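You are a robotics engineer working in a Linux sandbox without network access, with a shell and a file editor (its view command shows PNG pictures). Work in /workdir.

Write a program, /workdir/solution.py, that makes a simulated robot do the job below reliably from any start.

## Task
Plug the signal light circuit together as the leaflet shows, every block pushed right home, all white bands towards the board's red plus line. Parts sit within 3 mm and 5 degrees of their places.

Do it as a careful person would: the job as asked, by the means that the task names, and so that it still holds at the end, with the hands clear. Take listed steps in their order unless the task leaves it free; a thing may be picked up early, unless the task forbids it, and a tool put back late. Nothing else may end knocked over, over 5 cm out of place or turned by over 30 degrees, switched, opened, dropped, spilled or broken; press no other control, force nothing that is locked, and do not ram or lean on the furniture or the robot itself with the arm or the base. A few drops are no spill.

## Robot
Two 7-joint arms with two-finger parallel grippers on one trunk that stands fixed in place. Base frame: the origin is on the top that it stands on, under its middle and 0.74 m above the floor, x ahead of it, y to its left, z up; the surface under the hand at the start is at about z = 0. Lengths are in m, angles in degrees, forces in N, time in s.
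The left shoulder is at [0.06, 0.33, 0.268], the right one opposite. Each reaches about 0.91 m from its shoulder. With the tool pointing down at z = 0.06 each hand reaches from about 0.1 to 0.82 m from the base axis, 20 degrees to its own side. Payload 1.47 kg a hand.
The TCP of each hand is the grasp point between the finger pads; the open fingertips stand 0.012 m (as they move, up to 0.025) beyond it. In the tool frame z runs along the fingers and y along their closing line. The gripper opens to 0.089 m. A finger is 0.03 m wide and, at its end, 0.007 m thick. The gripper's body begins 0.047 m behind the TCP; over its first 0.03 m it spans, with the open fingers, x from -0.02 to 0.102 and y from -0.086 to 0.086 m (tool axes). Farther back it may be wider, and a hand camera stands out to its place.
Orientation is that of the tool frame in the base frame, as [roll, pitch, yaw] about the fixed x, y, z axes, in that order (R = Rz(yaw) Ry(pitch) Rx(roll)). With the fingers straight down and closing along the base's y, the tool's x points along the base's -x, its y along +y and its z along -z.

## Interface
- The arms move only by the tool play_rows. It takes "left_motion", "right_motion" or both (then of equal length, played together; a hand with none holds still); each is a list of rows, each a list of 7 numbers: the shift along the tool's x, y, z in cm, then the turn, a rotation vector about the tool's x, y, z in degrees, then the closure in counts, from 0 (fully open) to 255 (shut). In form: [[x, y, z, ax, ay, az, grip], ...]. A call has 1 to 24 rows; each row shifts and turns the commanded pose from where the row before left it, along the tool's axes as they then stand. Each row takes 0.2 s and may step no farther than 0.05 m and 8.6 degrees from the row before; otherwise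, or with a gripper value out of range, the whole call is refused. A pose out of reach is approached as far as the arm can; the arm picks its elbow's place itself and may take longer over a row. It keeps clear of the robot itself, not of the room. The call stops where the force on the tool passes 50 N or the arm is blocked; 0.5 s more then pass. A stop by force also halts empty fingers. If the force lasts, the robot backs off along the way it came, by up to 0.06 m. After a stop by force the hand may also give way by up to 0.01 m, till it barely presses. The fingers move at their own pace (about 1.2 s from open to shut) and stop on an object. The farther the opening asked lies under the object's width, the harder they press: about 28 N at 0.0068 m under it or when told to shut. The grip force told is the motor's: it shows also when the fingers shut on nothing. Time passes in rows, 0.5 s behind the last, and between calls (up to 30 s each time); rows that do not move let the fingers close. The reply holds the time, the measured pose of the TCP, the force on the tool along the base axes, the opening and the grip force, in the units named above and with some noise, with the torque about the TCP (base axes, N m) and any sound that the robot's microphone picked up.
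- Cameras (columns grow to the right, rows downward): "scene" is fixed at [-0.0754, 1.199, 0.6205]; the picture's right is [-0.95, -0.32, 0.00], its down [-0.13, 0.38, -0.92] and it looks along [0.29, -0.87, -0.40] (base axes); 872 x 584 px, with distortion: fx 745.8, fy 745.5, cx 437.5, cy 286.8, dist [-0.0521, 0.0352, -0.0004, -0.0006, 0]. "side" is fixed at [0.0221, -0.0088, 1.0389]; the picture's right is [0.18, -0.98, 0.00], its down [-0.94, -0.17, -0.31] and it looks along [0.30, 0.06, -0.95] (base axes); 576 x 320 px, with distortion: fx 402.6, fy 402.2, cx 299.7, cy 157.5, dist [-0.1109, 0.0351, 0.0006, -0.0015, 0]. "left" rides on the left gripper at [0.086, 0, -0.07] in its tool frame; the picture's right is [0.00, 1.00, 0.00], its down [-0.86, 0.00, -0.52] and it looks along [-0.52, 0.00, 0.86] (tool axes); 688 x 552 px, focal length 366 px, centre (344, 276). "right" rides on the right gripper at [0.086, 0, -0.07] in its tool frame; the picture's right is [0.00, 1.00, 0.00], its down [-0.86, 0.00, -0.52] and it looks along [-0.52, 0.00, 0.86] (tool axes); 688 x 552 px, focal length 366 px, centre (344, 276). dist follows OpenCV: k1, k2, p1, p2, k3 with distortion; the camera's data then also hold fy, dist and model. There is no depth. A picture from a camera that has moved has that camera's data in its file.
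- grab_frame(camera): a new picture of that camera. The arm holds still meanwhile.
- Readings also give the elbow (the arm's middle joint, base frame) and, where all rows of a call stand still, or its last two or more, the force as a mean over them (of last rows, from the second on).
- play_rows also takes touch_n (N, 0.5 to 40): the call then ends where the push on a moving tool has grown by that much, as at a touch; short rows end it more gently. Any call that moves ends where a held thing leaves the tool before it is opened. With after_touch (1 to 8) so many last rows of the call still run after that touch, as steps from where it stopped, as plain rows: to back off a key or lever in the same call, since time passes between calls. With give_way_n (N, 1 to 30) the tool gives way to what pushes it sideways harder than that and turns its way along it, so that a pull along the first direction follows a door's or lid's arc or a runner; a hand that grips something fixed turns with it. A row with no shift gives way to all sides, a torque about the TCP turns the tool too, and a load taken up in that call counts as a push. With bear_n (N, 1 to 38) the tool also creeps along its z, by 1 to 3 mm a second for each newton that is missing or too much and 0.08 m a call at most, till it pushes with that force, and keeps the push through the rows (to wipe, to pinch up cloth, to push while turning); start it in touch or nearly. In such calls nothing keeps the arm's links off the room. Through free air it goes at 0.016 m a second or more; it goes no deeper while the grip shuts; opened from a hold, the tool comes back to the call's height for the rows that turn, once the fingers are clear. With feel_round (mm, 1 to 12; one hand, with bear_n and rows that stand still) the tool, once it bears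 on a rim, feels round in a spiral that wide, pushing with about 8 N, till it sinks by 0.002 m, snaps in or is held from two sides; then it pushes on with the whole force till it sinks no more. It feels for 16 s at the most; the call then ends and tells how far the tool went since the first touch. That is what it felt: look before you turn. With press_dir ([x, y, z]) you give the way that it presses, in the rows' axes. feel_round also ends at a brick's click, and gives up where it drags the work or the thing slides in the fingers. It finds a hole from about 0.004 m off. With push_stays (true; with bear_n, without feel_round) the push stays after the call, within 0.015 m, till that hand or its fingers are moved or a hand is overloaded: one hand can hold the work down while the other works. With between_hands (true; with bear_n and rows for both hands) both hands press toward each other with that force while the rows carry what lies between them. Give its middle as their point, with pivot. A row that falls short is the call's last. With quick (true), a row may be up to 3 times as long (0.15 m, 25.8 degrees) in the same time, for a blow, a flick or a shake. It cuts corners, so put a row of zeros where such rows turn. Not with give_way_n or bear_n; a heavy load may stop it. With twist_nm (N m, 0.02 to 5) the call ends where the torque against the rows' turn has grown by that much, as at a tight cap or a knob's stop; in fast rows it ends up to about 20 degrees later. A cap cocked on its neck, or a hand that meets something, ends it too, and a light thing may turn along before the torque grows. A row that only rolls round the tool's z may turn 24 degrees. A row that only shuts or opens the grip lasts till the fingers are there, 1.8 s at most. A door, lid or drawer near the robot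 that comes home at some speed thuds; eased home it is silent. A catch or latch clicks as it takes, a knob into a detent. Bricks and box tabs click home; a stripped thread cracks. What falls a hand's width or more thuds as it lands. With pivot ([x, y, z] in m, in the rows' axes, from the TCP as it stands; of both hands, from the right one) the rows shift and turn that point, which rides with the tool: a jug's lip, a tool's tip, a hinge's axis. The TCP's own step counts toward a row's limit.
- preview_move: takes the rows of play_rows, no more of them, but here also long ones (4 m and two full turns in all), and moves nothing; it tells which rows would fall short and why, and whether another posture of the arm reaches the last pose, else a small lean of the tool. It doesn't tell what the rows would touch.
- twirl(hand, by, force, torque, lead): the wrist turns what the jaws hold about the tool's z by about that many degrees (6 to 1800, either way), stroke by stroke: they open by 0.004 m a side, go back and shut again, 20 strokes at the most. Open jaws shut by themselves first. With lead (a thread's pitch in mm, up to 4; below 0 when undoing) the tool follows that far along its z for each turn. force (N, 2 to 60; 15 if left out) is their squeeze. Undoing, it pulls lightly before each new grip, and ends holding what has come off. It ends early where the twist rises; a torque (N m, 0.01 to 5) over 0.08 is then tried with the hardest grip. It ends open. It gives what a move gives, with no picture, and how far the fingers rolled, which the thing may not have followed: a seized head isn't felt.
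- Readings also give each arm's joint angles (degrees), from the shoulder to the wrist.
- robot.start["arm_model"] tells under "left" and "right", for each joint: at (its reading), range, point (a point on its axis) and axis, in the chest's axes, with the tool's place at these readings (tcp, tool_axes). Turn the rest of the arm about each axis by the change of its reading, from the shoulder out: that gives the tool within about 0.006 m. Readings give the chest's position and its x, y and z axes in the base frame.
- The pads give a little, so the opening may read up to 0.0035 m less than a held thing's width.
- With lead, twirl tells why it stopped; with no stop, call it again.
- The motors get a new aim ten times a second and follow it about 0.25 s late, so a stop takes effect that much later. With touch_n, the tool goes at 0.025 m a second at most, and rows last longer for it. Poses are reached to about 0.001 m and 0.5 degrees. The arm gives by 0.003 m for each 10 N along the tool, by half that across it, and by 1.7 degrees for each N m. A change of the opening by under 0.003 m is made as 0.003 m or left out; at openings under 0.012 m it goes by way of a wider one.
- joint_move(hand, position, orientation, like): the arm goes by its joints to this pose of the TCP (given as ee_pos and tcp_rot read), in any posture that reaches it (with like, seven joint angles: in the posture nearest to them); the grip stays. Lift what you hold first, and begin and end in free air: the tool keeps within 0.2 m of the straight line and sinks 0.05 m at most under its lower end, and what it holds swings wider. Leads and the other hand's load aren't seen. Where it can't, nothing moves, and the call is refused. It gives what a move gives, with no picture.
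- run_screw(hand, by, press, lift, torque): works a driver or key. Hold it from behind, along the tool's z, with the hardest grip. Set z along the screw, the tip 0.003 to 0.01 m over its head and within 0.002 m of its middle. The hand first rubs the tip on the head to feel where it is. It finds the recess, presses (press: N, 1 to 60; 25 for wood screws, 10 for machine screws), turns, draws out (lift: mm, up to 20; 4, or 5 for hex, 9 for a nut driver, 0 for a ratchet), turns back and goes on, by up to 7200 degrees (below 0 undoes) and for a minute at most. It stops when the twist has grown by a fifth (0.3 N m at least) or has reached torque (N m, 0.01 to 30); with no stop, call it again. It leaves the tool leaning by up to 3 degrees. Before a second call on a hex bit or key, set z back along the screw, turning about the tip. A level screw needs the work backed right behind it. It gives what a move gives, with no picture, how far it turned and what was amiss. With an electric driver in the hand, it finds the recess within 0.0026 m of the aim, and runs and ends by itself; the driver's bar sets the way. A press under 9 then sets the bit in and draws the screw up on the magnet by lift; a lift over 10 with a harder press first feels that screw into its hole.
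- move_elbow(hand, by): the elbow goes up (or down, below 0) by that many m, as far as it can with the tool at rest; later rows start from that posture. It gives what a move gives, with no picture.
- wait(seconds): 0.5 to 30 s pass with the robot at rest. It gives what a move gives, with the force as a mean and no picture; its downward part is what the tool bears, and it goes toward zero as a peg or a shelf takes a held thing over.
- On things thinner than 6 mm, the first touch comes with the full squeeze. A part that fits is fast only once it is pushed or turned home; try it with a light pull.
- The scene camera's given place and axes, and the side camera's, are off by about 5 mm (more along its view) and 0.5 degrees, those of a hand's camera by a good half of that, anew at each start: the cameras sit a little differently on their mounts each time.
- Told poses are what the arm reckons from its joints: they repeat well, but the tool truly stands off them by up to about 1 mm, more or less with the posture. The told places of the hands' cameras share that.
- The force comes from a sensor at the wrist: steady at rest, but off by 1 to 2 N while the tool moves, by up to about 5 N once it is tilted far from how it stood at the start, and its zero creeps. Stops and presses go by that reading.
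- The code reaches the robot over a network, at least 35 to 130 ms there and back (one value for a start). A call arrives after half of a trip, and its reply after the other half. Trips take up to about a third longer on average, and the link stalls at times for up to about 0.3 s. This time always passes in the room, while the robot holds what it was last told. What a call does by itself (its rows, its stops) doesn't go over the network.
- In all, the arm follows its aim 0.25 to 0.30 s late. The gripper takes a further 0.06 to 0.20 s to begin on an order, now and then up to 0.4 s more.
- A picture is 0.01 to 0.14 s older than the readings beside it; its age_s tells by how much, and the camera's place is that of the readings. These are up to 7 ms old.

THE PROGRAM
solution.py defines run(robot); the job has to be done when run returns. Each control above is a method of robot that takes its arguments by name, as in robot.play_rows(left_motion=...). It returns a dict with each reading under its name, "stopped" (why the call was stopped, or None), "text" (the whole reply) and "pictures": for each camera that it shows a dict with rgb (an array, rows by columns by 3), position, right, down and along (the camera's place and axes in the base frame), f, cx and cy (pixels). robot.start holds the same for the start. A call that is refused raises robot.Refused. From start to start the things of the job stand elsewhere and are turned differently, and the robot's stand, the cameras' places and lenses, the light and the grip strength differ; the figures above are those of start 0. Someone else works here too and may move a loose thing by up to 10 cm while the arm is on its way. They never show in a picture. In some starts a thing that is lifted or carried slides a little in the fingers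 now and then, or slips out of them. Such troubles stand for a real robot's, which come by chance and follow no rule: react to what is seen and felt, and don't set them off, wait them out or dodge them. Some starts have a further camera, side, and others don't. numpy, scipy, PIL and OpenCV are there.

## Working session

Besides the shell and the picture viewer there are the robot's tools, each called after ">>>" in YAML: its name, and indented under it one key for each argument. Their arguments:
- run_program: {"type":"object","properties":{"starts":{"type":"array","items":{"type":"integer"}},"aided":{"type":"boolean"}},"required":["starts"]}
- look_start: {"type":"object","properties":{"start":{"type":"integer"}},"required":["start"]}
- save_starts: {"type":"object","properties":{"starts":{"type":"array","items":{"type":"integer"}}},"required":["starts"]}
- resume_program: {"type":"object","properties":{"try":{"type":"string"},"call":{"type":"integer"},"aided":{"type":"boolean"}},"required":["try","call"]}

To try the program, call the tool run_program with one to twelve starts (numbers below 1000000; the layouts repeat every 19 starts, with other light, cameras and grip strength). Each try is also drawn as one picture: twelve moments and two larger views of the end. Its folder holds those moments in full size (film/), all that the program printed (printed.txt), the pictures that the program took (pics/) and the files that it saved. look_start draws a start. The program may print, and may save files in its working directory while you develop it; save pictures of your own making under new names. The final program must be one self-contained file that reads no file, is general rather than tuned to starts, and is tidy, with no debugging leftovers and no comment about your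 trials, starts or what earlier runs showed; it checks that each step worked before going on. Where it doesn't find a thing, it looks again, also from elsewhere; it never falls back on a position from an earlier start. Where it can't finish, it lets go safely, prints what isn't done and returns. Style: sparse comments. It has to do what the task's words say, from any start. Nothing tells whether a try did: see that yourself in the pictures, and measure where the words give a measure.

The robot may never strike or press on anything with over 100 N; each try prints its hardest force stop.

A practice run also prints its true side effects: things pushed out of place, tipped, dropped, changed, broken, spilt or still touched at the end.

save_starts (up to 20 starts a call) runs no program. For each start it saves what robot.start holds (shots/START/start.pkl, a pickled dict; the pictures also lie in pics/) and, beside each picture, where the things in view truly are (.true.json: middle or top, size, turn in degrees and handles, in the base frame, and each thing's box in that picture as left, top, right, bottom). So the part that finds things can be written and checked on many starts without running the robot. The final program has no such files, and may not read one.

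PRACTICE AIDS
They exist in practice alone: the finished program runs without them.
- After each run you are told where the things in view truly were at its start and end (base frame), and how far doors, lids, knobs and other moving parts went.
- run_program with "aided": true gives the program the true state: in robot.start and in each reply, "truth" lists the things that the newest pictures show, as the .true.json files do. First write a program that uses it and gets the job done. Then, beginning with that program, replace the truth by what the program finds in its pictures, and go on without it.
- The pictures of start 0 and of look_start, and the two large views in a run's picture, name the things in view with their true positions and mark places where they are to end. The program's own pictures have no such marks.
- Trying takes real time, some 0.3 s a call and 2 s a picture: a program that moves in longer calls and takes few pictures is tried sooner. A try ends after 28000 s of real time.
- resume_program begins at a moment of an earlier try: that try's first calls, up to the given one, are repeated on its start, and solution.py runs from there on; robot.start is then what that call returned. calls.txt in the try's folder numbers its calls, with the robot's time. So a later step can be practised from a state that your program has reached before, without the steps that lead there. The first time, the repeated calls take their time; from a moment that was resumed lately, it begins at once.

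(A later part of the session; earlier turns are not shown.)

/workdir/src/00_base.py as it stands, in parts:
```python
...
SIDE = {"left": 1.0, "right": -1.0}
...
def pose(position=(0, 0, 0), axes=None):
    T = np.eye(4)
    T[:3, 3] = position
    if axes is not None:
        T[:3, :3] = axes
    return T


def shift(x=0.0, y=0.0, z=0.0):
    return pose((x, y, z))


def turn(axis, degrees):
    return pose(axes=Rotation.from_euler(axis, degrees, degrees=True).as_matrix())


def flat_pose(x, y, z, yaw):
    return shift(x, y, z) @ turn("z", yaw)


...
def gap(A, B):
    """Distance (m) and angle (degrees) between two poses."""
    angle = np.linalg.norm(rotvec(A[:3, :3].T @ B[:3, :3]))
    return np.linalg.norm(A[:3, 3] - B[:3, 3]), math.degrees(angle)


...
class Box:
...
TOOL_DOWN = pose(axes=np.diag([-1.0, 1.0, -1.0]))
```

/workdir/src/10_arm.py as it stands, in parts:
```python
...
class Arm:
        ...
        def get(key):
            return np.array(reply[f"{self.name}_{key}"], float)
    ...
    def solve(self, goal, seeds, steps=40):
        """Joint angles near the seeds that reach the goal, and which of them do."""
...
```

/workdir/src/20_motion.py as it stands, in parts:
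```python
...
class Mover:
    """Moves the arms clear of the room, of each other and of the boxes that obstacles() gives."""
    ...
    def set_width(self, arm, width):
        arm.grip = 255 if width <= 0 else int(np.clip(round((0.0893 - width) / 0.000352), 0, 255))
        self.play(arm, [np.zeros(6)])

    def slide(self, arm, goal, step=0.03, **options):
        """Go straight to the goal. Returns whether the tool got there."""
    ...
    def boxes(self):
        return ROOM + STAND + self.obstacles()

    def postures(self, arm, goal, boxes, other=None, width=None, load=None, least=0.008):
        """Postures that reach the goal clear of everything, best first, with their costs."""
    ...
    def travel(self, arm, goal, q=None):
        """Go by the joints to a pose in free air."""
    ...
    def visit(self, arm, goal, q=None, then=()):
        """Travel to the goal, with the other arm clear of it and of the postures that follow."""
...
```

```bash
cd /workdir && ls && cat src/00_base.py src/10_arm.py
```

```text
dev
pics
runs
shots
solution.py
src
start0
"""Plugs the signal light circuit together.

Blocks that stand in a rack are taken from above. Blocks that lie on their side are
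taken by their ends and passed to the other hand, which then holds them upright.
"""
import itertools
import math

import cv2
import numpy as np
from scipy.optimize import least_squares
from scipy.spatial.transform import Rotation

HANDS = ("left", "right")
OTHER = {"left": "right", "right": "left"}
SIDE = {"left": 1.0, "right": -1.0}
MM = 0.001


# ---------------------------------------------------------------- poses

def unit(v):
    v = np.asarray(v, float)
    return v / np.linalg.norm(v, axis=-1, keepdims=True)


def pose(position=(0, 0, 0), axes=None):
    T = np.eye(4)
    T[:3, 3] = position
    if axes is not None:
        T[:3, :3] = axes
    return T


def shift(x=0.0, y=0.0, z=0.0):
    return pose((x, y, z))


def turn(axis, degrees):
    return pose(axes=Rotation.from_euler(axis, degrees, degrees=True).as_matrix())


def flat_pose(x, y, z, yaw):
    return shift(x, y, z) @ turn("z", yaw)


def twist(v):
    """Poses from rows of a shift (m) and a rotation vector (rad)."""
    v = np.asarray(v, float)
    T = np.zeros(v.shape[:-1] + (4, 4))
    T[..., :3, :3] = Rotation.from_rotvec(v[..., 3:]).as_matrix()
    T[..., :3, 3] = v[..., :3]
    T[..., 3, 3] = 1
    return T


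def inverse(T):
    return np.linalg.inv(T)


def apply(T, points):
    return points @ np.swapaxes(T[..., :3, :3], -1, -2) + T[..., None, :3, 3]


def rotvec(R):
    return Rotation.from_matrix(R).as_rotvec()


def gap(A, B):
    """Distance (m) and angle (degrees) between two poses."""
    angle = np.linalg.norm(rotvec(A[:3, :3].T @ B[:3, :3]))
    return np.linalg.norm(A[:3, 3] - B[:3, 3]), math.degrees(angle)


def grid(*axes):
    return np.stack(np.meshgrid(*axes, indexing="ij"), -1).reshape(-1, len(axes))


class Box:
    def __init__(self, frame, low, high):
        low, high = np.asarray(low, float), np.asarray(high, float)
        self.frame = frame @ pose((low + high) / 2)
        self.half = (high - low) / 2

    def distance(self, points):
        d = np.abs((points - self.frame[:3, 3]) @ self.frame[:3, :3]) - self.half
        return np.linalg.norm(np.maximum(d, 0), axis=-1) + np.minimum(d.max(-1), 0)

    def corners(self):
        return apply(self.frame, grid(*[(-h, h) for h in self.half]))

    def skin(self, step):
        points = grid(*[np.linspace(-h, h, max(2, int(2 * h / step) + 2)) for h in self.half])
        return apply(self.frame, points[(np.abs(points) > self.half - 1e-9).any(1)])


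TOOL_DOWN = pose(axes=np.diag([-1.0, 1.0, -1.0]))


# ---------------------------------------------------------------- the arms

FULL_WIDTH = 0.0887
CAMERA_MOUNT = pose((0.086, 0, -0.07), Rotation.from_matrix(
    [[0, -0.8557, -0.5175], [1, 0, 0], [0, -0.5175, 0.8557]]).as_matrix())

# Walls and shelf, each as near as the robot may stand to them.
ROOM = [Box(pose(), (-1, -1, -0.1), (1, 1, 0)),
        Box(pose(), (0.63, -1, 0), (1, 1, 1)),
        Box(pose(), (-1, -1, 0), (1, -0.60, 1)),
        Box(pose(), (0.34, -1, 0.605), (1, 1, 1))]
STAND = [Box(pose(), (-0.05, -0.05, 0), (0.05, 0.05, 0.05)),
         Box(pose(), (-0.12, -0.035, 0.05), (0.088, 0.035, 0.112)),
         Box(shift(z=0.1) @ turn("y", -15), (-0.02, -0.02, 0), (0.02, 0.02, 0.8))]


class Trouble(Exception):
    """A step did not work and has to be planned afresh."""


def tip_depth(width):
    """How far the fingertips stand beyond the TCP; the fingers swing on 55 mm links."""
    return math.sqrt(0.055 ** 2 - (width / 2 - 0.009) ** 2) - 0.030


def gripper_boxes(width):
    w, tip = width / 2, tip_depth(width)
    boxes = []
    for half_turn in (0, 180):
        F = turn("z", half_turn)
        boxes += [Box(F, (-0.0155, w, tip - 0.041), (0.0155, w + 0.007, tip)),
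                  Box(F, (-0.009, w, tip - 0.045), (0.009, w + 0.0115, tip - 0.007)),
                  Box(F, (-0.016, w + 0.003, tip - 0.075), (0.016, w + 0.021, tip - 0.035)),
                  Box(F, (-0.008, w, tip - 0.075), (0.008, w + 0.033, tip - 0.045)),
                  Box(F, (-0.008, w, tip - 0.100), (0.008, 0.057 + 0.7 * w, tip - 0.060))]
    return boxes + [Box(pose(), (-0.029, -0.055, -0.09), (0.029, 0.055, -0.045)),
                    Box(pose(), (-0.037, -0.052, -0.16), (0.037, 0.052, -0.09)),
                    Box(pose(), (-0.059, -0.017, -0.12), (-0.03, 0.017, -0.08)),
                    Box(pose(), (0.03, -0.006, -0.125), (0.09, 0.006, -0.085)),
                    Box(pose(), (0.08, -0.013, -0.098), (0.113, 0.013, -0.064))]


def gripper_balls(width):
    w, tip = width / 2, tip_depth(width)
    balls = [(0.097, 0, -0.081, 0.020), (0.062, 0, -0.105, 0.016), (-0.043, 0, -0.1, 0.027),
             (0, 0, -0.165, 0.050)]
    for s in (-1, 1):
        balls += [(s * 0.008, t * (w + 0.005), tip - z, 0.010) for t in (-1, 1) for z in (0.008, 0.026)]
        balls += [(0, s * (w + 0.012), tip - 0.045, 0.017), (0, s * (0.043 + 0.7 * w), tip - 0.075, 0.017),
                  (0, s * 0.027, -0.072, 0.033), (0, s * 0.018, -0.122, 0.040)]
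    return np.array(balls)


class Arm:
    """Kinematics, bulk and present state of one arm."""

    def __init__(self, name, start):
        model, chest = start["arm_model"][name], np.array(start["chest position"])
        self.name = name
        self.zero = np.radians(model["at"])
        self.limits = np.radians(model["range"])
        self.points, self.axes = np.array(model["point"]) + chest, unit(model["axis"])
        self.home = pose(np.array(model["tcp"]) + chest,
                         Rotation.from_matrix(np.array(model["tool_axes"]).T).as_matrix())
        self.skew = np.cross(np.eye(3), self.axes[:, None])
        self.links, self.balls = self.bulk()
        self.mount = CAMERA_MOUNT
        self.grip = 0
        self.load = None
        self.read(start)
        self.aim = self.pose

    def read(self, reply):
        def get(key):
            return np.array(reply[f"{self.name}_{key}"], float)
        self.pose = pose(get("ee_pos"), Rotation.from_euler("xyz", get("tcp_rot"), degrees=True).as_matrix())
        self.q = np.radians(get("joint angles"))
        self.force = get("contact_force")
        self.width = float(get("gripper_width"))

    def bulk(self):
        """Balls that cover the links, placed as the arm stands at the start."""
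        shoulder, elbow, wrist, flange = self.points[[1, 3, 4, 6]]
        a2, a4, a6 = self.axes[[1, 3, 5]] * SIDE[self.name] * np.array([[-1], [1], [1]])
        up, along = unit(self.points[2] - shoulder), self.home[:3, 2]
        fore = self.axes[4] * np.sign(self.axes[4] @ (wrist - elbow))
        knee, knuckle = wrist - fore * ((wrist - elbow) @ fore), flange - 0.097 * along
        rows = [(0, shoulder - (0, 0, h), 0.048) for h in (0.23, 0.19, 0.15, 0.11, 0.07)]
        rows += [(1, shoulder, 0.050), (1, shoulder + 0.05 * a2, 0.046)]
        rows += [(2, shoulder + a * a2 + b * up, 0.047)
                 for a, b in ((0.095, 0), (0.095, 0.06), (0.09, 0.12), (0.04, 0.125), (0, 0.135), (0, 0.19))]
        rows += [(3, (elbow + shoulder + 0.19 * up) / 2, 0.046), (3, elbow, 0.050)]
        rows += [(4, elbow + 0.07 * a4, 0.048)]
        rows += [(4, knee + a * a4 + b * fore, 0.047) for a, b in ((0.07, 0.03), (0.04, 0.08), (0, 0.12), (0, 0.17))]
        rows += [(5, wrist + a * a6 - b * fore, 0.041) for a, b in ((0.025, 0.115), (0.05, 0.06), (0.05, 0), (0, 0))]
        rows += [(6, (wrist + knuckle) / 2, 0.043), (6, knuckle, 0.043), (6, knuckle + 0.045 * along, 0.042)]
        return np.array([r[0] for r in rows]), np.array([[*r[1], r[2]] for r in rows])

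    def frames(self, Q):
        angle = (Q - self.zero)[..., None, None]
        joint = np.tile(np.eye(4), Q.shape + (1, 1))
        joint[..., :3, :3] += np.sin(angle) * self.skew + (1 - np.cos(angle)) * (self.skew @ self.skew)
        joint[..., :3, 3] = self.points - np.einsum("njab,jb->nja", joint[..., :3, :3], self.points)
        frames = np.tile(np.eye(4), (len(Q), 8, 1, 1))
        for j in range(7):
            frames[:, j + 1] = frames[:, j] @ joint[:, j]
        return frames

    def tool(self, Q):
        return self.frames(Q)[:, 7] @ self.home

    def solve(self, goal, seeds, steps=40):
        """Joint angles near the seeds that reach the goal, and which of them do."""
        Q, margin = seeds.copy(), np.radians([8, 8, 8, 3, 8, 8, 7])
        low, high = self.limits[:, 0] + margin, self.limits[:, 1] - margin
        free = np.ones(Q.shape)
        for _ in range(steps):
            F = self.frames(Q)
            T = F[:, 7] @ self.home
            error = np.hstack([goal[..., :3, 3] - T[:, :3, 3],
                               0.3 * rotvec(goal[..., :3, :3] @ T[:, :3, :3].transpose(0, 2, 1))])
            done = np.abs(error).max(1) < 1e-4
            if done.all():
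                break
            axes = np.einsum("njab,jb->nja", F[:, :7, :3, :3], self.axes)
            points = np.einsum("njab,jb->nja", F[:, :7, :3, :3], self.points) + F[:, :7, :3, 3]
            J = np.concatenate([np.cross(axes, T[:, None, :3, 3] - points), 0.3 * axes], 2)
            Jf = J * free[..., None]
            step = (Jf @ np.linalg.solve(J.transpose(0, 2, 1) @ Jf + 2e-4 * np.eye(6), error[..., None]))[..., 0]
            Q += step * np.minimum(1, 0.4 / (np.abs(step).max(1, keepdims=True) + 1e-9))
            free = np.where((Q < low) | (Q > high), 0.02, 1.0)
            Q = np.clip(Q, low, high)
        return Q, done

    def seeds(self, goal):
        wrist = goal[:3, 3] - 0.25 * goal[:3, 2] - self.points[0]
        heading = math.atan2(wrist[1], wrist[0]) * self.axes[0, 2]
        rows = [(heading - swing, 0.0, swing, 2.3, roll, bend, spin)
                for swing in (0, -0.45, 0.45, -0.9, 0.9)
                for roll, bend in ((0, 1.0), (1.2, 0.9), (-1.2, 0.9))
                for spin in (-2.2, 0, 2.2)]
        return np.vstack([rows, self.q])

    def strain(self, Q):
        """How far postures are from an easy one, with the elbow up and every joint well inside its range."""
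        room = np.minimum(Q - self.limits[:, 0], self.limits[:, 1] - Q)
        return (0.5 * Q[:, 2] ** 2 + 0.15 * Q[:, 4] ** 2 + 0.2 * Q[:, 1] ** 2
                + 3 * (np.maximum(0, 0.4 - room) ** 2).sum(1) + 4 * np.maximum(0, 0.45 - Q[:, 5]) ** 2)

    def body(self, Q, width=None, load=None):
        """Centres (per posture) and radii of all balls, and the link that each belongs to."""
        F = self.frames(Q)
        hand = gripper_balls(self.width if width is None else width)
        if load is not None:
            hand = np.vstack([hand, load])
        arm = apply(F[:, self.links], self.balls[:, None, :3])[:, :, 0]
        return (np.concatenate([arm, apply(F[:, 7] @ self.home, hand[:, :3])], 1),
                np.r_[self.balls[:, 3], hand[:, 3]], np.r_[self.links, np.full(len(hand), 7)])

    def clearance(self, Q, boxes, other=None, width=None, load=None, fingers=True):
        """The least gap of each posture to the boxes, to the other arm's balls and to the arm itself."""
        centres, radii, links = self.body(Q, width, load)
        moving = (links >= 2) & (fingers | (radii > 0.018))
        c, r = centres[:, moving], radii[moving]
        least = np.min([(box.distance(c) - r).min(1) for box in boxes], 0)
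        if other is not None:
            least = np.minimum(least, ball_gap(c, r, other[0], other[1]))
        for outer, inner in ((links >= 5, links <= 2), (links == 7, links == 4)):
            own = ball_gap(centres[:, outer], radii[outer], centres[:, inner], radii[inner])
            least = np.minimum(least, own)
        return least


def ball_gap(a, ra, b, rb):
    square = (a ** 2).sum(-1)[:, :, None] + (b ** 2).sum(-1)[:, None] - 2 * a @ b.transpose(0, 2, 1)
    return (np.sqrt(np.maximum(square, 0)) - ra[:, None] - rb).min((1, 2))
```

```bash
cd /workdir && cat src/20_motion.py dev/e6.py; ls dev runs; cat dev/grid.py dev/mont.py dev/list.py
```

```text
# ---------------------------------------------------------------- moving

class Mover:
    """Moves the arms clear of the room, of each other and of the boxes that obstacles() gives."""

    def __init__(self, robot, obstacles):
        self.robot, self.obstacles = robot, obstacles
        self.arms = {name: Arm(name, robot.start) for name in HANDS}
        self.random = np.random.default_rng(0)
        self.text = ""

    def other(self, arm):
        return self.arms[OTHER[arm.name]]

    def note(self, reply):
        self.text = reply["text"]
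        for arm in self.arms.values():
            arm.read(reply)
        return reply["stopped"]

    def play(self, arm, rows, **options):
        rows = [[float(v) for v in row] + [int(arm.grip)] for row in rows]
        return self.note(self.robot.play_rows(**{arm.name + "_motion": rows}, **options))

    def set_width(self, arm, width):
        arm.grip = 255 if width <= 0 else int(np.clip(round((0.0893 - width) / 0.000352), 0, 255))
        self.play(arm, [np.zeros(6)])

    def slide(self, arm, goal, step=0.03, **options):
        """Go straight to the goal. Returns whether the tool got there."""
        begin = arm.aim
        distance, angle = gap(begin, goal)
        count = max(1, math.ceil(distance / step), math.ceil(angle / 8))
        move, spin = (goal[:3, 3] - begin[:3, 3]) / count, rotvec(begin[:3, :3].T @ goal[:3, :3]) / count
        rows = [np.r_[100 * move @ begin[:3, :3] @ Rotation.from_rotvec(spin * k).as_matrix(), np.degrees(spin)]
                for k in range(count)]
        stopped = None
        while rows and not stopped:
            stopped, rows = self.play(arm, rows[:24], **options), rows[24:]
        if stopped and "row's line" in stopped and distance > 0:
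            way = unit(move)
            arm.aim = pose(begin[:3, 3] + way * ((arm.pose[:3, 3] - begin[:3, 3]) @ way), goal[:3, :3])
        elif stopped or "short" in self.text:
            arm.aim = arm.pose
        else:
            arm.aim = goal
        return arm.aim is goal

    def must_slide(self, arm, goal, step=0.03, **options):
        if not self.slide(arm, goal, step, **options):
            raise Trouble(f"the {arm.name} hand did not get to its goal")

    def bulk_of(self, arm, q=None):
        return arm.body((arm.q if q is None else q)[None], load=arm.load)

    def boxes(self):
        return ROOM + STAND + self.obstacles()

    def postures(self, arm, goal, boxes, other=None, width=None, load=None, least=0.008):
        """Postures that reach the goal clear of everything, best first, with their costs."""
        Q, done = arm.solve(goal, arm.seeds(goal))
        Q = Q[done]
        if not len(Q):
            return Q, np.zeros(0)
        clear = arm.clearance(Q, boxes, other, width, load)
        cost = arm.strain(Q) + 30 * np.maximum(0, 0.035 - clear) + 0.03 * np.abs(Q - arm.q).max(1)
        order = [i for i in np.argsort(cost) if clear[i] > least]
        return Q[order], cost[order]

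    def route(self, arm, goal):
        """Postures between which straight joint moves are free, or None."""
        boxes, other = self.boxes(), self.bulk_of(self.other(arm))

        def clear(Q):
            return arm.clearance(Q, boxes, other, load=arm.load)

        def free(a, b):
            t = np.linspace(0, 1, int(np.abs(b - a).max() / 0.05) + 3)
            Q = a + t[:, None] * (b - a)
            tips = arm.tool(Q)[:, :3, 3]
            bow = np.linalg.norm(tips - tips[0] - t[:, None] * (tips[-1] - tips[0]), axis=1).max()
            if bow > 0.15 or tips[:, 2].min() < min(tips[0, 2], tips[-1, 2]) - 0.035:
                return False
            gaps = clear(Q)
            run = np.r_[0, np.cumsum(np.linalg.norm(np.diff(tips, axis=0), axis=1))]
            need = np.minimum(0.018, np.minimum(gaps[0] + 0.1 * run, gaps[-1] + 0.1 * (run[-1] - run)) - 0.003)
            return bool((gaps > need).all())

        if free(arm.q, goal):
            return [goal]
        ends = np.array([arm.q, goal])
        raised, done = arm.solve(shift(z=0.07) @ arm.tool(ends), ends)
        easy = np.array([0, -0.6, 0, 2.45, 0, 1.25, 0])
        mix = self.random.random((120, 1))
        vias = ends[0] + mix * (ends[1] - ends[0])
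        vias[:, 1:6] += self.random.random((120, 1)) * (easy - vias)[:, 1:6]
        vias += self.random.normal(size=vias.shape) * np.linspace(0.05, 0.5, 120)[:, None]
        vias = np.vstack([raised[done], np.clip(vias, arm.limits[:, 0] + 0.15, arm.limits[:, 1] - 0.15)])
        vias = vias[clear(vias) > np.minimum(0.03, np.r_[clear(raised)[done] - MM, np.ones(120)])]
        length = np.linalg.norm(vias[:, None] - ends, axis=2).sum(1)
        first, last = [], []
        for via in vias[np.argsort(length)][:60]:
            out, back = free(arm.q, via), free(via, goal)
            if out and back:
                return [via, goal]
            first += [via] * out
            last += [via] * back
        pairs = sorted(itertools.product(first, last), key=lambda p: np.abs(p[0] - p[1]).sum())
        return next(([a, b, goal] for a, b in pairs[:80] if free(a, b)), None)

    def travel(self, arm, goal, q=None):
        """Go by the joints to a pose in free air."""
        options = [] if q is None else [q]
        options += list(self.postures(arm, goal, self.boxes(), self.bulk_of(self.other(arm)), load=arm.load)[0][:4])
        for q in options:
            for _ in range(5):
                way = self.route(arm, q)
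                if way is None or not self.swing(arm, goal if len(way) == 1 else arm.tool(way[0][None])[0], way[0]):
                    break
                if len(way) == 1:
                    return
        raise Trouble(f"no way for the {arm.name} arm")

    def swing(self, arm, goal, q):
        try:
            stopped = self.note(self.robot.joint_move(
                hand=arm.name, position=goal[:3, 3].tolist(), like=np.degrees(q).tolist(),
                orientation=Rotation.from_matrix(goal[:3, :3]).as_euler("xyz", degrees=True).tolist()))
        except self.robot.Refused:
            return False
        arm.aim = arm.pose if stopped else goal
        if stopped:
            raise Trouble(f"the {arm.name} arm was stopped on its way")
        return True

    def make_room(self, arm, Q, always=False):
        """Take the other arm out of the way of these postures."""
        other = self.other(arm)
        centres, radii, links = arm.body(np.array(Q), load=arm.load)

        def room(q):
            theirs = self.bulk_of(other, q)
            return ball_gap(centres, radii, theirs[0][:, theirs[2] > 0], theirs[1][theirs[2] > 0]).min()

        if not always and room(other.q) > 0.07:
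            return
        rests = np.radians([(heading, lean, 0, fold, 0, 180 - lean - fold, 0)
                            for heading, lean, fold in ((-15, -55, 150), (-45, -50, 155), (-115, -25, 150),
                                                        (-160, -5, 130), (-150, 20, 110))])
        rests[:, 6] = np.clip(other.q[6], -2.5, 2.5)
        rests = rests[other.clearance(rests, self.boxes(), load=other.load) > 0.015]
        gaps = np.array([min(room(q), 0.09) for q in rests])
        q = rests[gaps.argmax()]
        if np.abs(q - other.q).max() > 0.15:
            self.travel(other, other.tool(q[None])[0], q)

    def visit(self, arm, goal, q=None, then=()):
        """Travel to the goal, with the other arm clear of it and of the postures that follow."""
        if q is None:
            Q, _ = self.postures(arm, goal, self.boxes(), load=arm.load)
            if not len(Q):
                raise Trouble(f"the {arm.name} arm cannot get there")
            q = Q[0]
        self.make_room(arm, [q, *then])
        if self.route(arm, q) is None:
            self.make_room(arm, np.linspace(arm.q, q, 6), always=True)
        self.travel(arm, goal, q)

import pickle, time
def run(robot):
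    t0=time.time()
    obst=[Box(pose(),(0.05,-0.5,0),(0.55,0.55,0.09)),Box(shift(0.40)@turn('y',30),(0,-1,0),(0.2,1,0.31))]
    m=Mover(robot,lambda:obst)
    pics=[]
    def snap(arm,tag):
        r=robot.grab_frame(camera=arm.name)
        p=dict(r['pictures'][arm.name]); p['rgb']=cv2.imencode('.png',p['rgb'])[1]
        pics.append(dict(tag=tag,hand=arm.name,pic=p,pose=arm.pose,aim=arm.aim,q=arm.q,width=arm.width,truth=r.get('truth')))
    def visit(arm,g):
        Q,_=m.postures(arm,g,m.boxes())
        try:
            m.visit(arm,g)
            pass
            return True
        except Trouble as e: print('TROUBLE',arm.name,g[:3,3],e,m.text[-200:])
    for arm in m.arms.values():
        g=arm.aim.copy(); g[0,3]=min(g[0,3]-0.03,0.33); g[2,3]=min(g[2,3]-0.01,0.25)
        m.slide(arm,g,0.04)
    for arm in m.arms.values():
        s=SIDE[arm.name]
        for x,y in ((0.19,0.10),(0.19,0.31),(0.35,0.33),(0.35,0.10)):
            R=turn('y',15)@TOOL_DOWN
            g=shift(x,s*y,0.31)@R@shift(*-CAMERA_MOUNT[:3,3])
            if visit(arm,g): snap(arm,'survey')
    T={t['name']:t for t in robot.start['truth']}
    b=T['plug-in board']; l=T['signal circuit leaflet']
    obst[1]=Box(flat_pose(l['centre'][0],l['centre'][1],0,l['yaw']+90)@shift(-0.0965)@turn('y',30),(0,-0.21,0),(0.1,0.21,0.31))
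    for arm in m.arms.values():
        for yaw in (60,180,-60):
            g=flat_pose(b['centre'][0],b['centre'][1],0.145,yaw)@TOOL_DOWN@shift(-0.02)
            if visit(arm,g): snap(arm,'calib')
    pickle.dump(dict(pics=pics,truth=robot.start['truth']),open('data.pkl','wb'))
dev:
e1.py
e2.py
e3.py
e4.py
e5.py
e6.py
explore_base.py
grid.py
list.py
mont.py

runs:
002_start0
003_start0
004_start0
005_start0
006_start0
007_start18
007_start4
008_start0
008_start1
008_start10
008_start11
008_start12
008_start2
008_start3
008_start5
008_start6
008_start7
008_start8
008_start9
009_start13
009_start14
009_start15
009_start16
009_start17
import pickle,cv2,numpy as np,sys
def load(f):
    d=pickle.load(open(f,'rb')); return list(d['pictures'].values())[0]
def proj(p,X):
    d=np.asarray(X,float)-p['position']; z=d@p['along']
    return np.stack([p['cx']+p['f']*(d@p['right'])/z,p['cy']+p['f']*(d@p['down'])/z],-1)
def ray(p,u,v): return p['along']+p['right']*(u-p['cx'])/p['f']+p['down']*(v-p['cy'])/p['f']
def ortho(p,o,a,b,w,h,res):
    U,V=np.meshgrid(np.arange(w)*res,np.arange(h)*res)
    uv=proj(p,np.array(o)+U[...,None]*np.array(a)+V[...,None]*np.array(b)).astype(np.float32)
    return cv2.remap(p['rgb'][...,::-1].copy(),uv[...,0],uv[...,1],cv2.INTER_CUBIC)
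import sys,cv2,numpy as np
# usage: mont.py out cols scale file[:r][:x0,y0,x1,y1] ...
out,cols,sc=sys.argv[1],int(sys.argv[2]),float(sys.argv[3])
ims=[]
for a in sys.argv[4:]:
    p=a.split(':'); im=cv2.imread(p[0])
    for o in p[1:]:
        if o=='r': im=cv2.rotate(im,cv2.ROTATE_180)
        else:
            x0,y0,x1,y1=map(int,o.split(',')); im=im[y0:y1,x0:x1]
    ims.append(cv2.resize(im,None,fx=sc,fy=sc,interpolation=cv2.INTER_CUBIC if sc>1 else cv2.INTER_AREA))
h=max(i.shape[0] for i in ims); w=max(i.shape[1] for i in ims)
rows=(len(ims)+cols-1)//cols
M=np.zeros((h*rows,w*cols,3),np.uint8)
for k,i in enumerate(ims): M[(k//cols)*h:(k//cols)*h+i.shape[0],(k%cols)*w:(k%cols)*w+i.shape[1]]=i
cv2.imwrite(out,M)
import json,glob,pickle,sys
for s in map(int,sys.argv[1:]):
    d=pickle.load(open(f'shots/{s}/start.pkl','rb'))
    print('== start',s,list(d['pictures']),'L',d['left_ee_pos'],d['left_tcp_rot'],'R',d['right_ee_pos'],d['right_tcp_rot'], 'sh',d['arm_model']['left']['point'][0],d['chest position'])
    t=json.load(open(f'shots/{s}/pics/000_scene.true.json'))
    for o in t['things']:
        print('   %-24s'%o['name'],o['centre'],o['size'],o['yaw'],o['tilt'], {k:v for k,v in o.items() if k not in('name','centre','size','yaw','tilt','foot_top_z','box')} or '')
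```

```bash
cd /workdir && cat > dev/data.py <<'EOF'
import pickle,glob,cv2,numpy as np
def path(s):
    return sorted(glob.glob(f'/workdir/runs/00[789]_start{s}/data.pkl'))[-1]
def load(s):
    d=pickle.load(open(path(s),'rb'))
    for p in d['pics']:
        p['pic']['rgb']=cv2.imdecode(p['pic']['rgb'],1)
    return d
def montage(ims,cols):
    h=max(i.shape[0] for i in ims); w=max(i.shape[1] for i in ims)
    rows=(len(ims)+cols-1)//cols
    M=np.zeros((h*rows,w*cols,3),np.uint8)
    for k,i in enumerate(ims): M[(k//cols)*h:(k//cols)*h+i.shape[0],(k%cols)*w:(k%cols)*w+i.shape[1]]=i
    return M
def save(f,rgb): cv2.imwrite(f,np.ascontiguousarray(rgb[...,::-1]))
EOF
cd dev && python -c "
from data import *
d=load(3)
save('/tmp/a.png',montage([p['pic']['rgb'] for p in d['pics'][:8]][:6],3))
print(d['pics'][0]['pic'].keys())
for t in d['truth']: print(t)
" | cut -c1-260
```

```text
dict_keys(['position', 'right', 'down', 'along', 'f', 'cx', 'cy', 'age_s', 'rgb'])
{'name': 'plug-in board', 'centre': [0.335, -0.03, 0.014], 'size': [0.27, 0.2, 0.028], 'yaw': -90.0, 'tilt': 0, 'foot_top_z': [0.0, 0.028]}
{'name': 'battery block', 'centre': [0.228, -0.282, 0.01], 'size': [0.021, 0.036, 0.079], 'yaw': 94.0, 'tilt': 92, 'foot_top_z': [-0.002, 0.022]}
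{'name': 'fuse block', 'centre': [0.351, 0.248, 0.029], 'size': [0.021, 0.036, 0.044], 'yaw': -95.0, 'tilt': 0, 'foot_top_z': [0.007, 0.051]}
{'name': 'link block', 'centre': [0.34, -0.293, 0.029], 'size': [0.021, 0.036, 0.045], 'yaw': -89.0, 'tilt': 0, 'foot_top_z': [0.007, 0.052]}
{'name': 'green button block', 'centre': [0.165, 0.267, 0.011], 'size': [0.021, 0.036, 0.044], 'yaw': 39.0, 'tilt': 90, 'foot_top_z': [0.0, 0.021]}
{'name': 'resistor block', 'centre': [0.404, 0.179, 0.029], 'size': [0.021, 0.036, 0.044], 'yaw': -95.0, 'tilt': 0, 'foot_top_z': [0.007, 0.051]}
{'name': 'green light block', 'centre': [0.396, -0.228, 0.033], 'size': [0.021, 0.036, 0.051], 'yaw': -89.0, 'tilt': 0, 'foot_top_z': [0.007, 0.058]}
{'name': 'red button block', 'centre': [0.398, -0.292, 0.029], 'size': [0.021, 0.036, 0.044], 'yaw': -89.0, 'tilt': 0, 'foot_top_z': [0.007, 0.051]}
{'name': 'resistor block', 'centre': [0.147, -0.221, 0.011], 'size': [0.021, 0.036, 0.044], 'yaw': 94.0, 'tilt': 90, 'foot_top_z': [0.0, 0.021]}
{'name': 'red light block', 'centre': [0.22, 0.171, 0.011], 'size': [0.021, 0.036, 0.051], 'yaw': 105.0, 'tilt': 90, 'foot_top_z': [0.0, 0.021]}
{'name': 'yellow button block', 'centre': [0.338, -0.229, 0.029], 'size': [0.021, 0.036, 0.044], 'yaw': -89.0, 'tilt': 0, 'foot_top_z': [0.007, 0.051]}
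{'name': 'resistor block', 'centre': [0.346, 0.184, 0.029], 'size': [0.021, 0.036, 0.044], 'yaw': -95.0, 'tilt': 0, 'foot_top_z': [0.007, 0.051]}
{'name': 'yellow light block', 'centre': [0.409, 0.243, 0.033], 'size': [0.021, 0.036, 0.051], 'yaw': 85.0, 'tilt': 0, 'foot_top_z': [0.007, 0.058]}
{'name': 'blue block rack', 'centre': [0.339, -0.261, 0.011], 'size': [0.128, 0.184, 0.022], 'yaw': -89.0, 'tilt': 0, 'foot_top_z': [0.0, 0.022]}
{'name': 'signal circuit leaflet', 'centre': [0.598, -0.046, 0.133], 'size': [0.42, 0.193, 0.265], 'yaw': -90.0, 'tilt': 0, 'foot_top_z': [0.0, 0.265]}
{'name': 'black block rack', 'centre': [0.349, 0.216, 0.011], 'size': [0.128, 0.184, 0.022], 'yaw': -95.0, 'tilt': 0, 'foot_top_z': [0.0, 0.022]}
```

View /tmp/a.png

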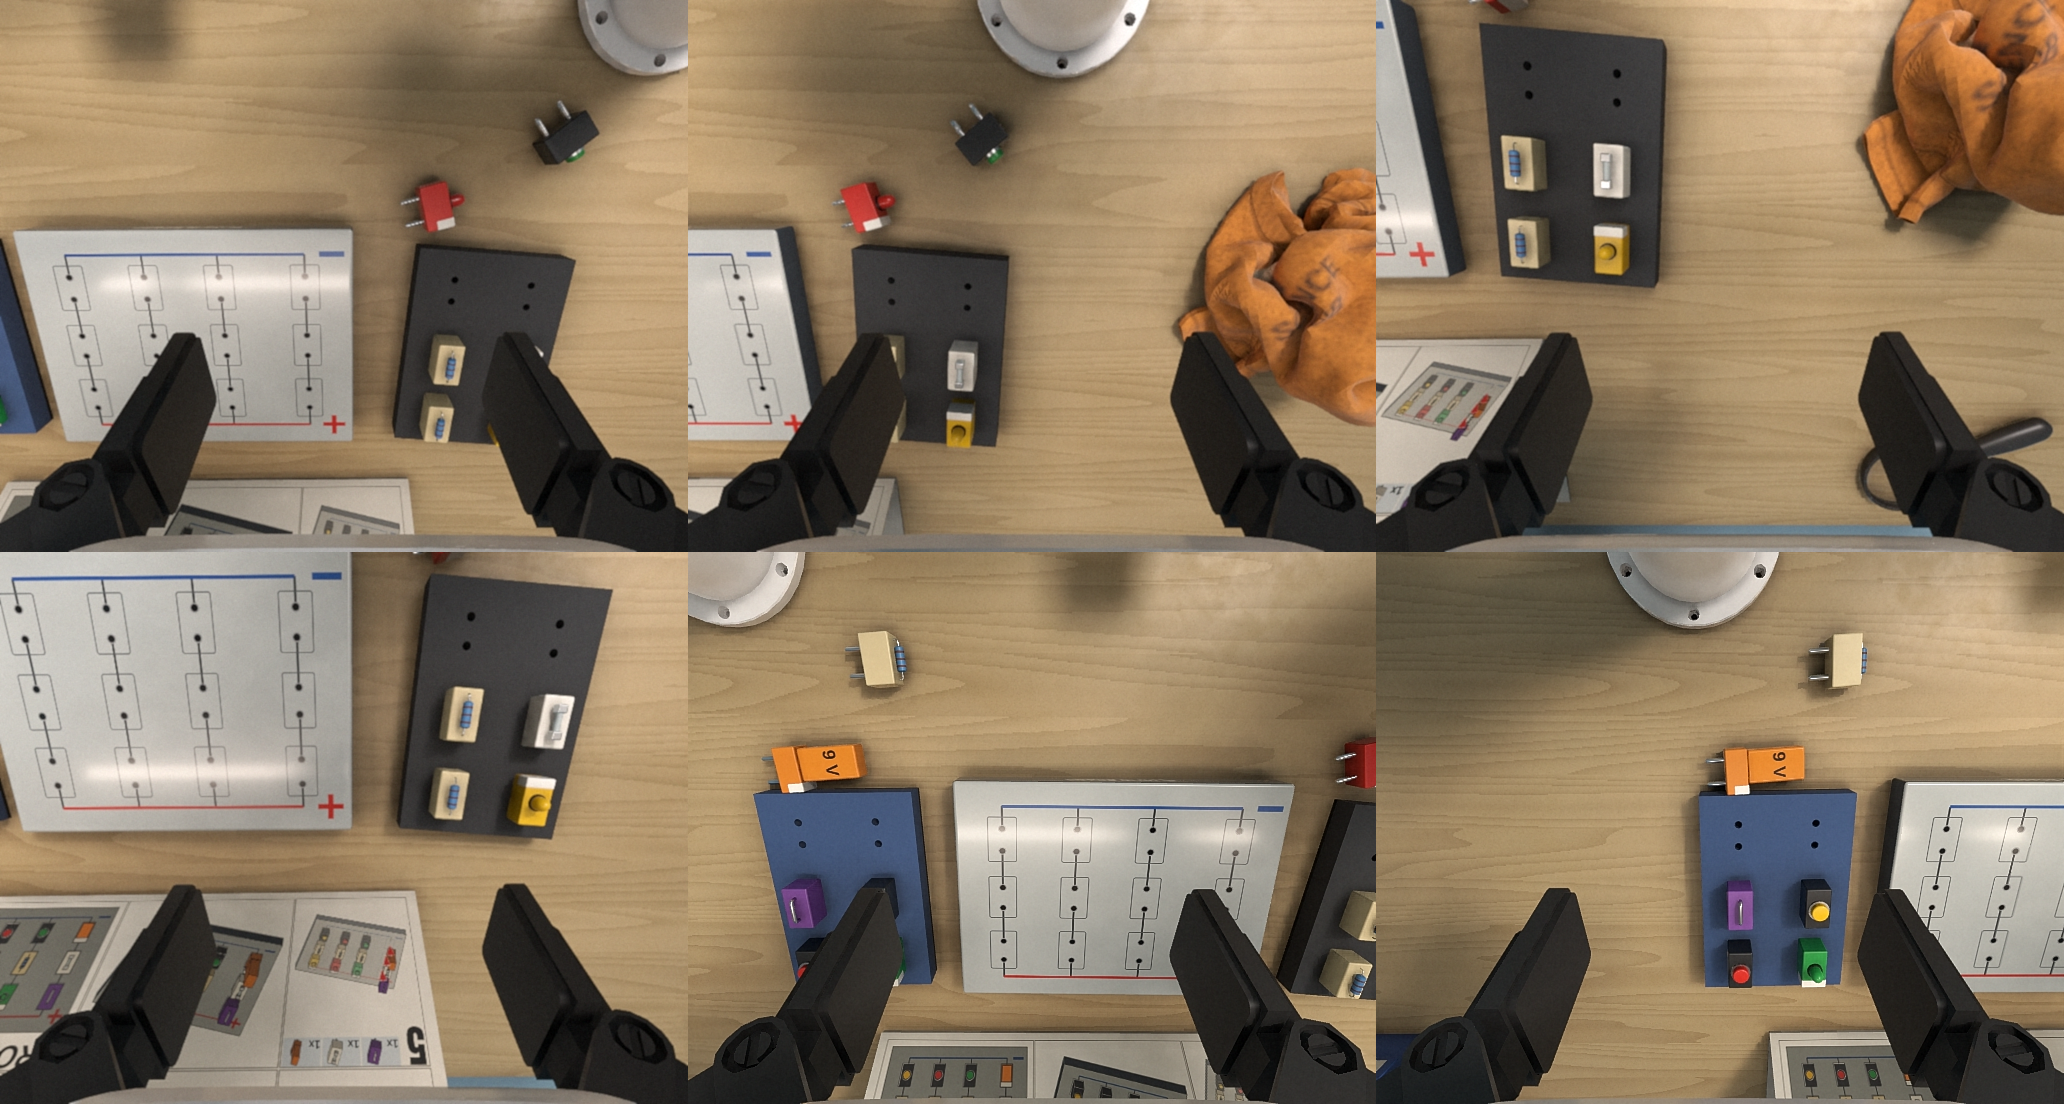

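```bash
cd /workdir && cat > dev/e7.py <<'EOF'

import pickle, time
def run(robot):
    T={t['name']:t for t in robot.start['truth']}
    l=T['signal circuit leaflet']
    obst=[Box(flat_pose(l['centre'][0],l['centre'][1],0,l['yaw']+90)@shift(-0.0965)@turn('y',30),(0,-0.21,0),(0.1,0.21,0.31)),
          Box(pose(),(0.22,-0.4,0),(0.5,0.4,0.06))]
    m=Mover(robot,lambda:obst)
    pics=[]
    def snap(arm,tag,cam=None):
        r=robot.grab_frame(camera=cam or arm.name)
        p=dict(r['pictures'][cam or arm.name]); cv2.imwrite(f'{tag}.png',p['rgb'][...,::-1]); p['rgb']=cv2.imencode('.png',p['rgb'])[1]
        pics.append(dict(tag=tag,hand=arm.name,pic=p,pose=arm.pose,aim=arm.aim,q=arm.q,width=arm.width,truth=r.get('truth')))
        pickle.dump(dict(pics=pics,truth=robot.start['truth']),open('data.pkl','wb'))
    for arm in m.arms.values():
        g=arm.aim.copy(); g[0,3]=min(g[0,3]-0.03,0.33); g[2,3]=min(g[2,3]-0.01,0.25)
        m.slide(arm,g,0.04)
    zb=np.array([-0.07,0.9975,0]); xb=np.array([0,0,1.]); yb=np.cross(zb,xb)
    B=pose(np.array([0.147,-0.221,0.0105])-0.007*zb,np.array([xb,yb,zb]).T)
    END=pose((0.017,0,-0.002),np.array([[0,0,-1],[0,-1,0],[-1,0,0.]]).T)
    print(np.linalg.det(END[:3,:3]))
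    giver,taker=m.arms['right'],m.arms['left']
    g=B@END
    m.set_width(giver,0.046)
    m.visit(giver,g@shift(z=-0.06)); snap(giver,'hover')
    m.slide(giver,g,0.02); snap(giver,'down')
    m.set_width(giver,0); print('giver width',giver.width)
    m.slide(giver,g@shift(z=-0.10)); snap(giver,'held')
    best=[]
    for tilt in (0,20,45):
      for x in (0.26,0.32):
        for f in (0,180):
          s=SIDE[giver.name]
          H=shift(x,0,0.22)@turn('x',s*tilt)@turn('z',90*s)
          FACE=shift(z=0.029)@turn('z',90+f)@TOOL_DOWN
          Qg,cg=m.postures(giver,H@END,m.boxes(),width=0.036)
          Qt,ct=m.postures(taker,H@FACE,m.boxes(),width=0.036)
          print(tilt,x,f,cg[:1].round(2),ct[:1].round(2),np.degrees(Qg[:1]).round(),np.degrees(Qt[:1]).round())
          if len(Qg) and len(Qt): best.append((cg[0]+ct[0],H,FACE,Qg[0],Qt[0]))
    c,H,FACE,qg,qt=min(best,key=lambda b:b[0])
    m.visit(giver,H@END,qg)
    m.set_width(taker,0.036)
    pre=H@FACE@shift(z=-0.07)
    q=taker.solve(pre,qt[None])[0][0]
    m.travel(taker,pre,q); snap(taker,'pre'); snap(giver,'pre_g'); snap(giver,'scene','scene')
    for d in (0.045,0.025,0.01,0):
        ok=m.slide(taker,H@FACE@shift(z=-d),0.01,touch_n=8)
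        print(d,ok,gap(taker.pose,H@FACE@shift(z=-d)),taker.force,giver.force,m.text[-150:] if not ok else '')
        snap(taker,f'in{int(d*1000)}')
    m.set_width(taker,0); print('taker',taker.width,taker.force,giver.force); snap(giver,'both_g'); snap(giver,'scene2','scene')
    m.set_width(giver,0.046)
    ok=m.slide(giver,giver.aim@shift(z=-0.07),0.02); print(ok,taker.width,m.text[-150:] if not ok else '')
    snap(taker,'taken');snap(giver,'taken_g')
    for t in pics[-1]['truth']:
        if 'resistor' in t['name']: print(t)
    print(H.round(3))
EOF
cat src/00_base.py src/10_arm.py src/20_motion.py dev/e7.py > solution.py
```

```text
(no output)
```

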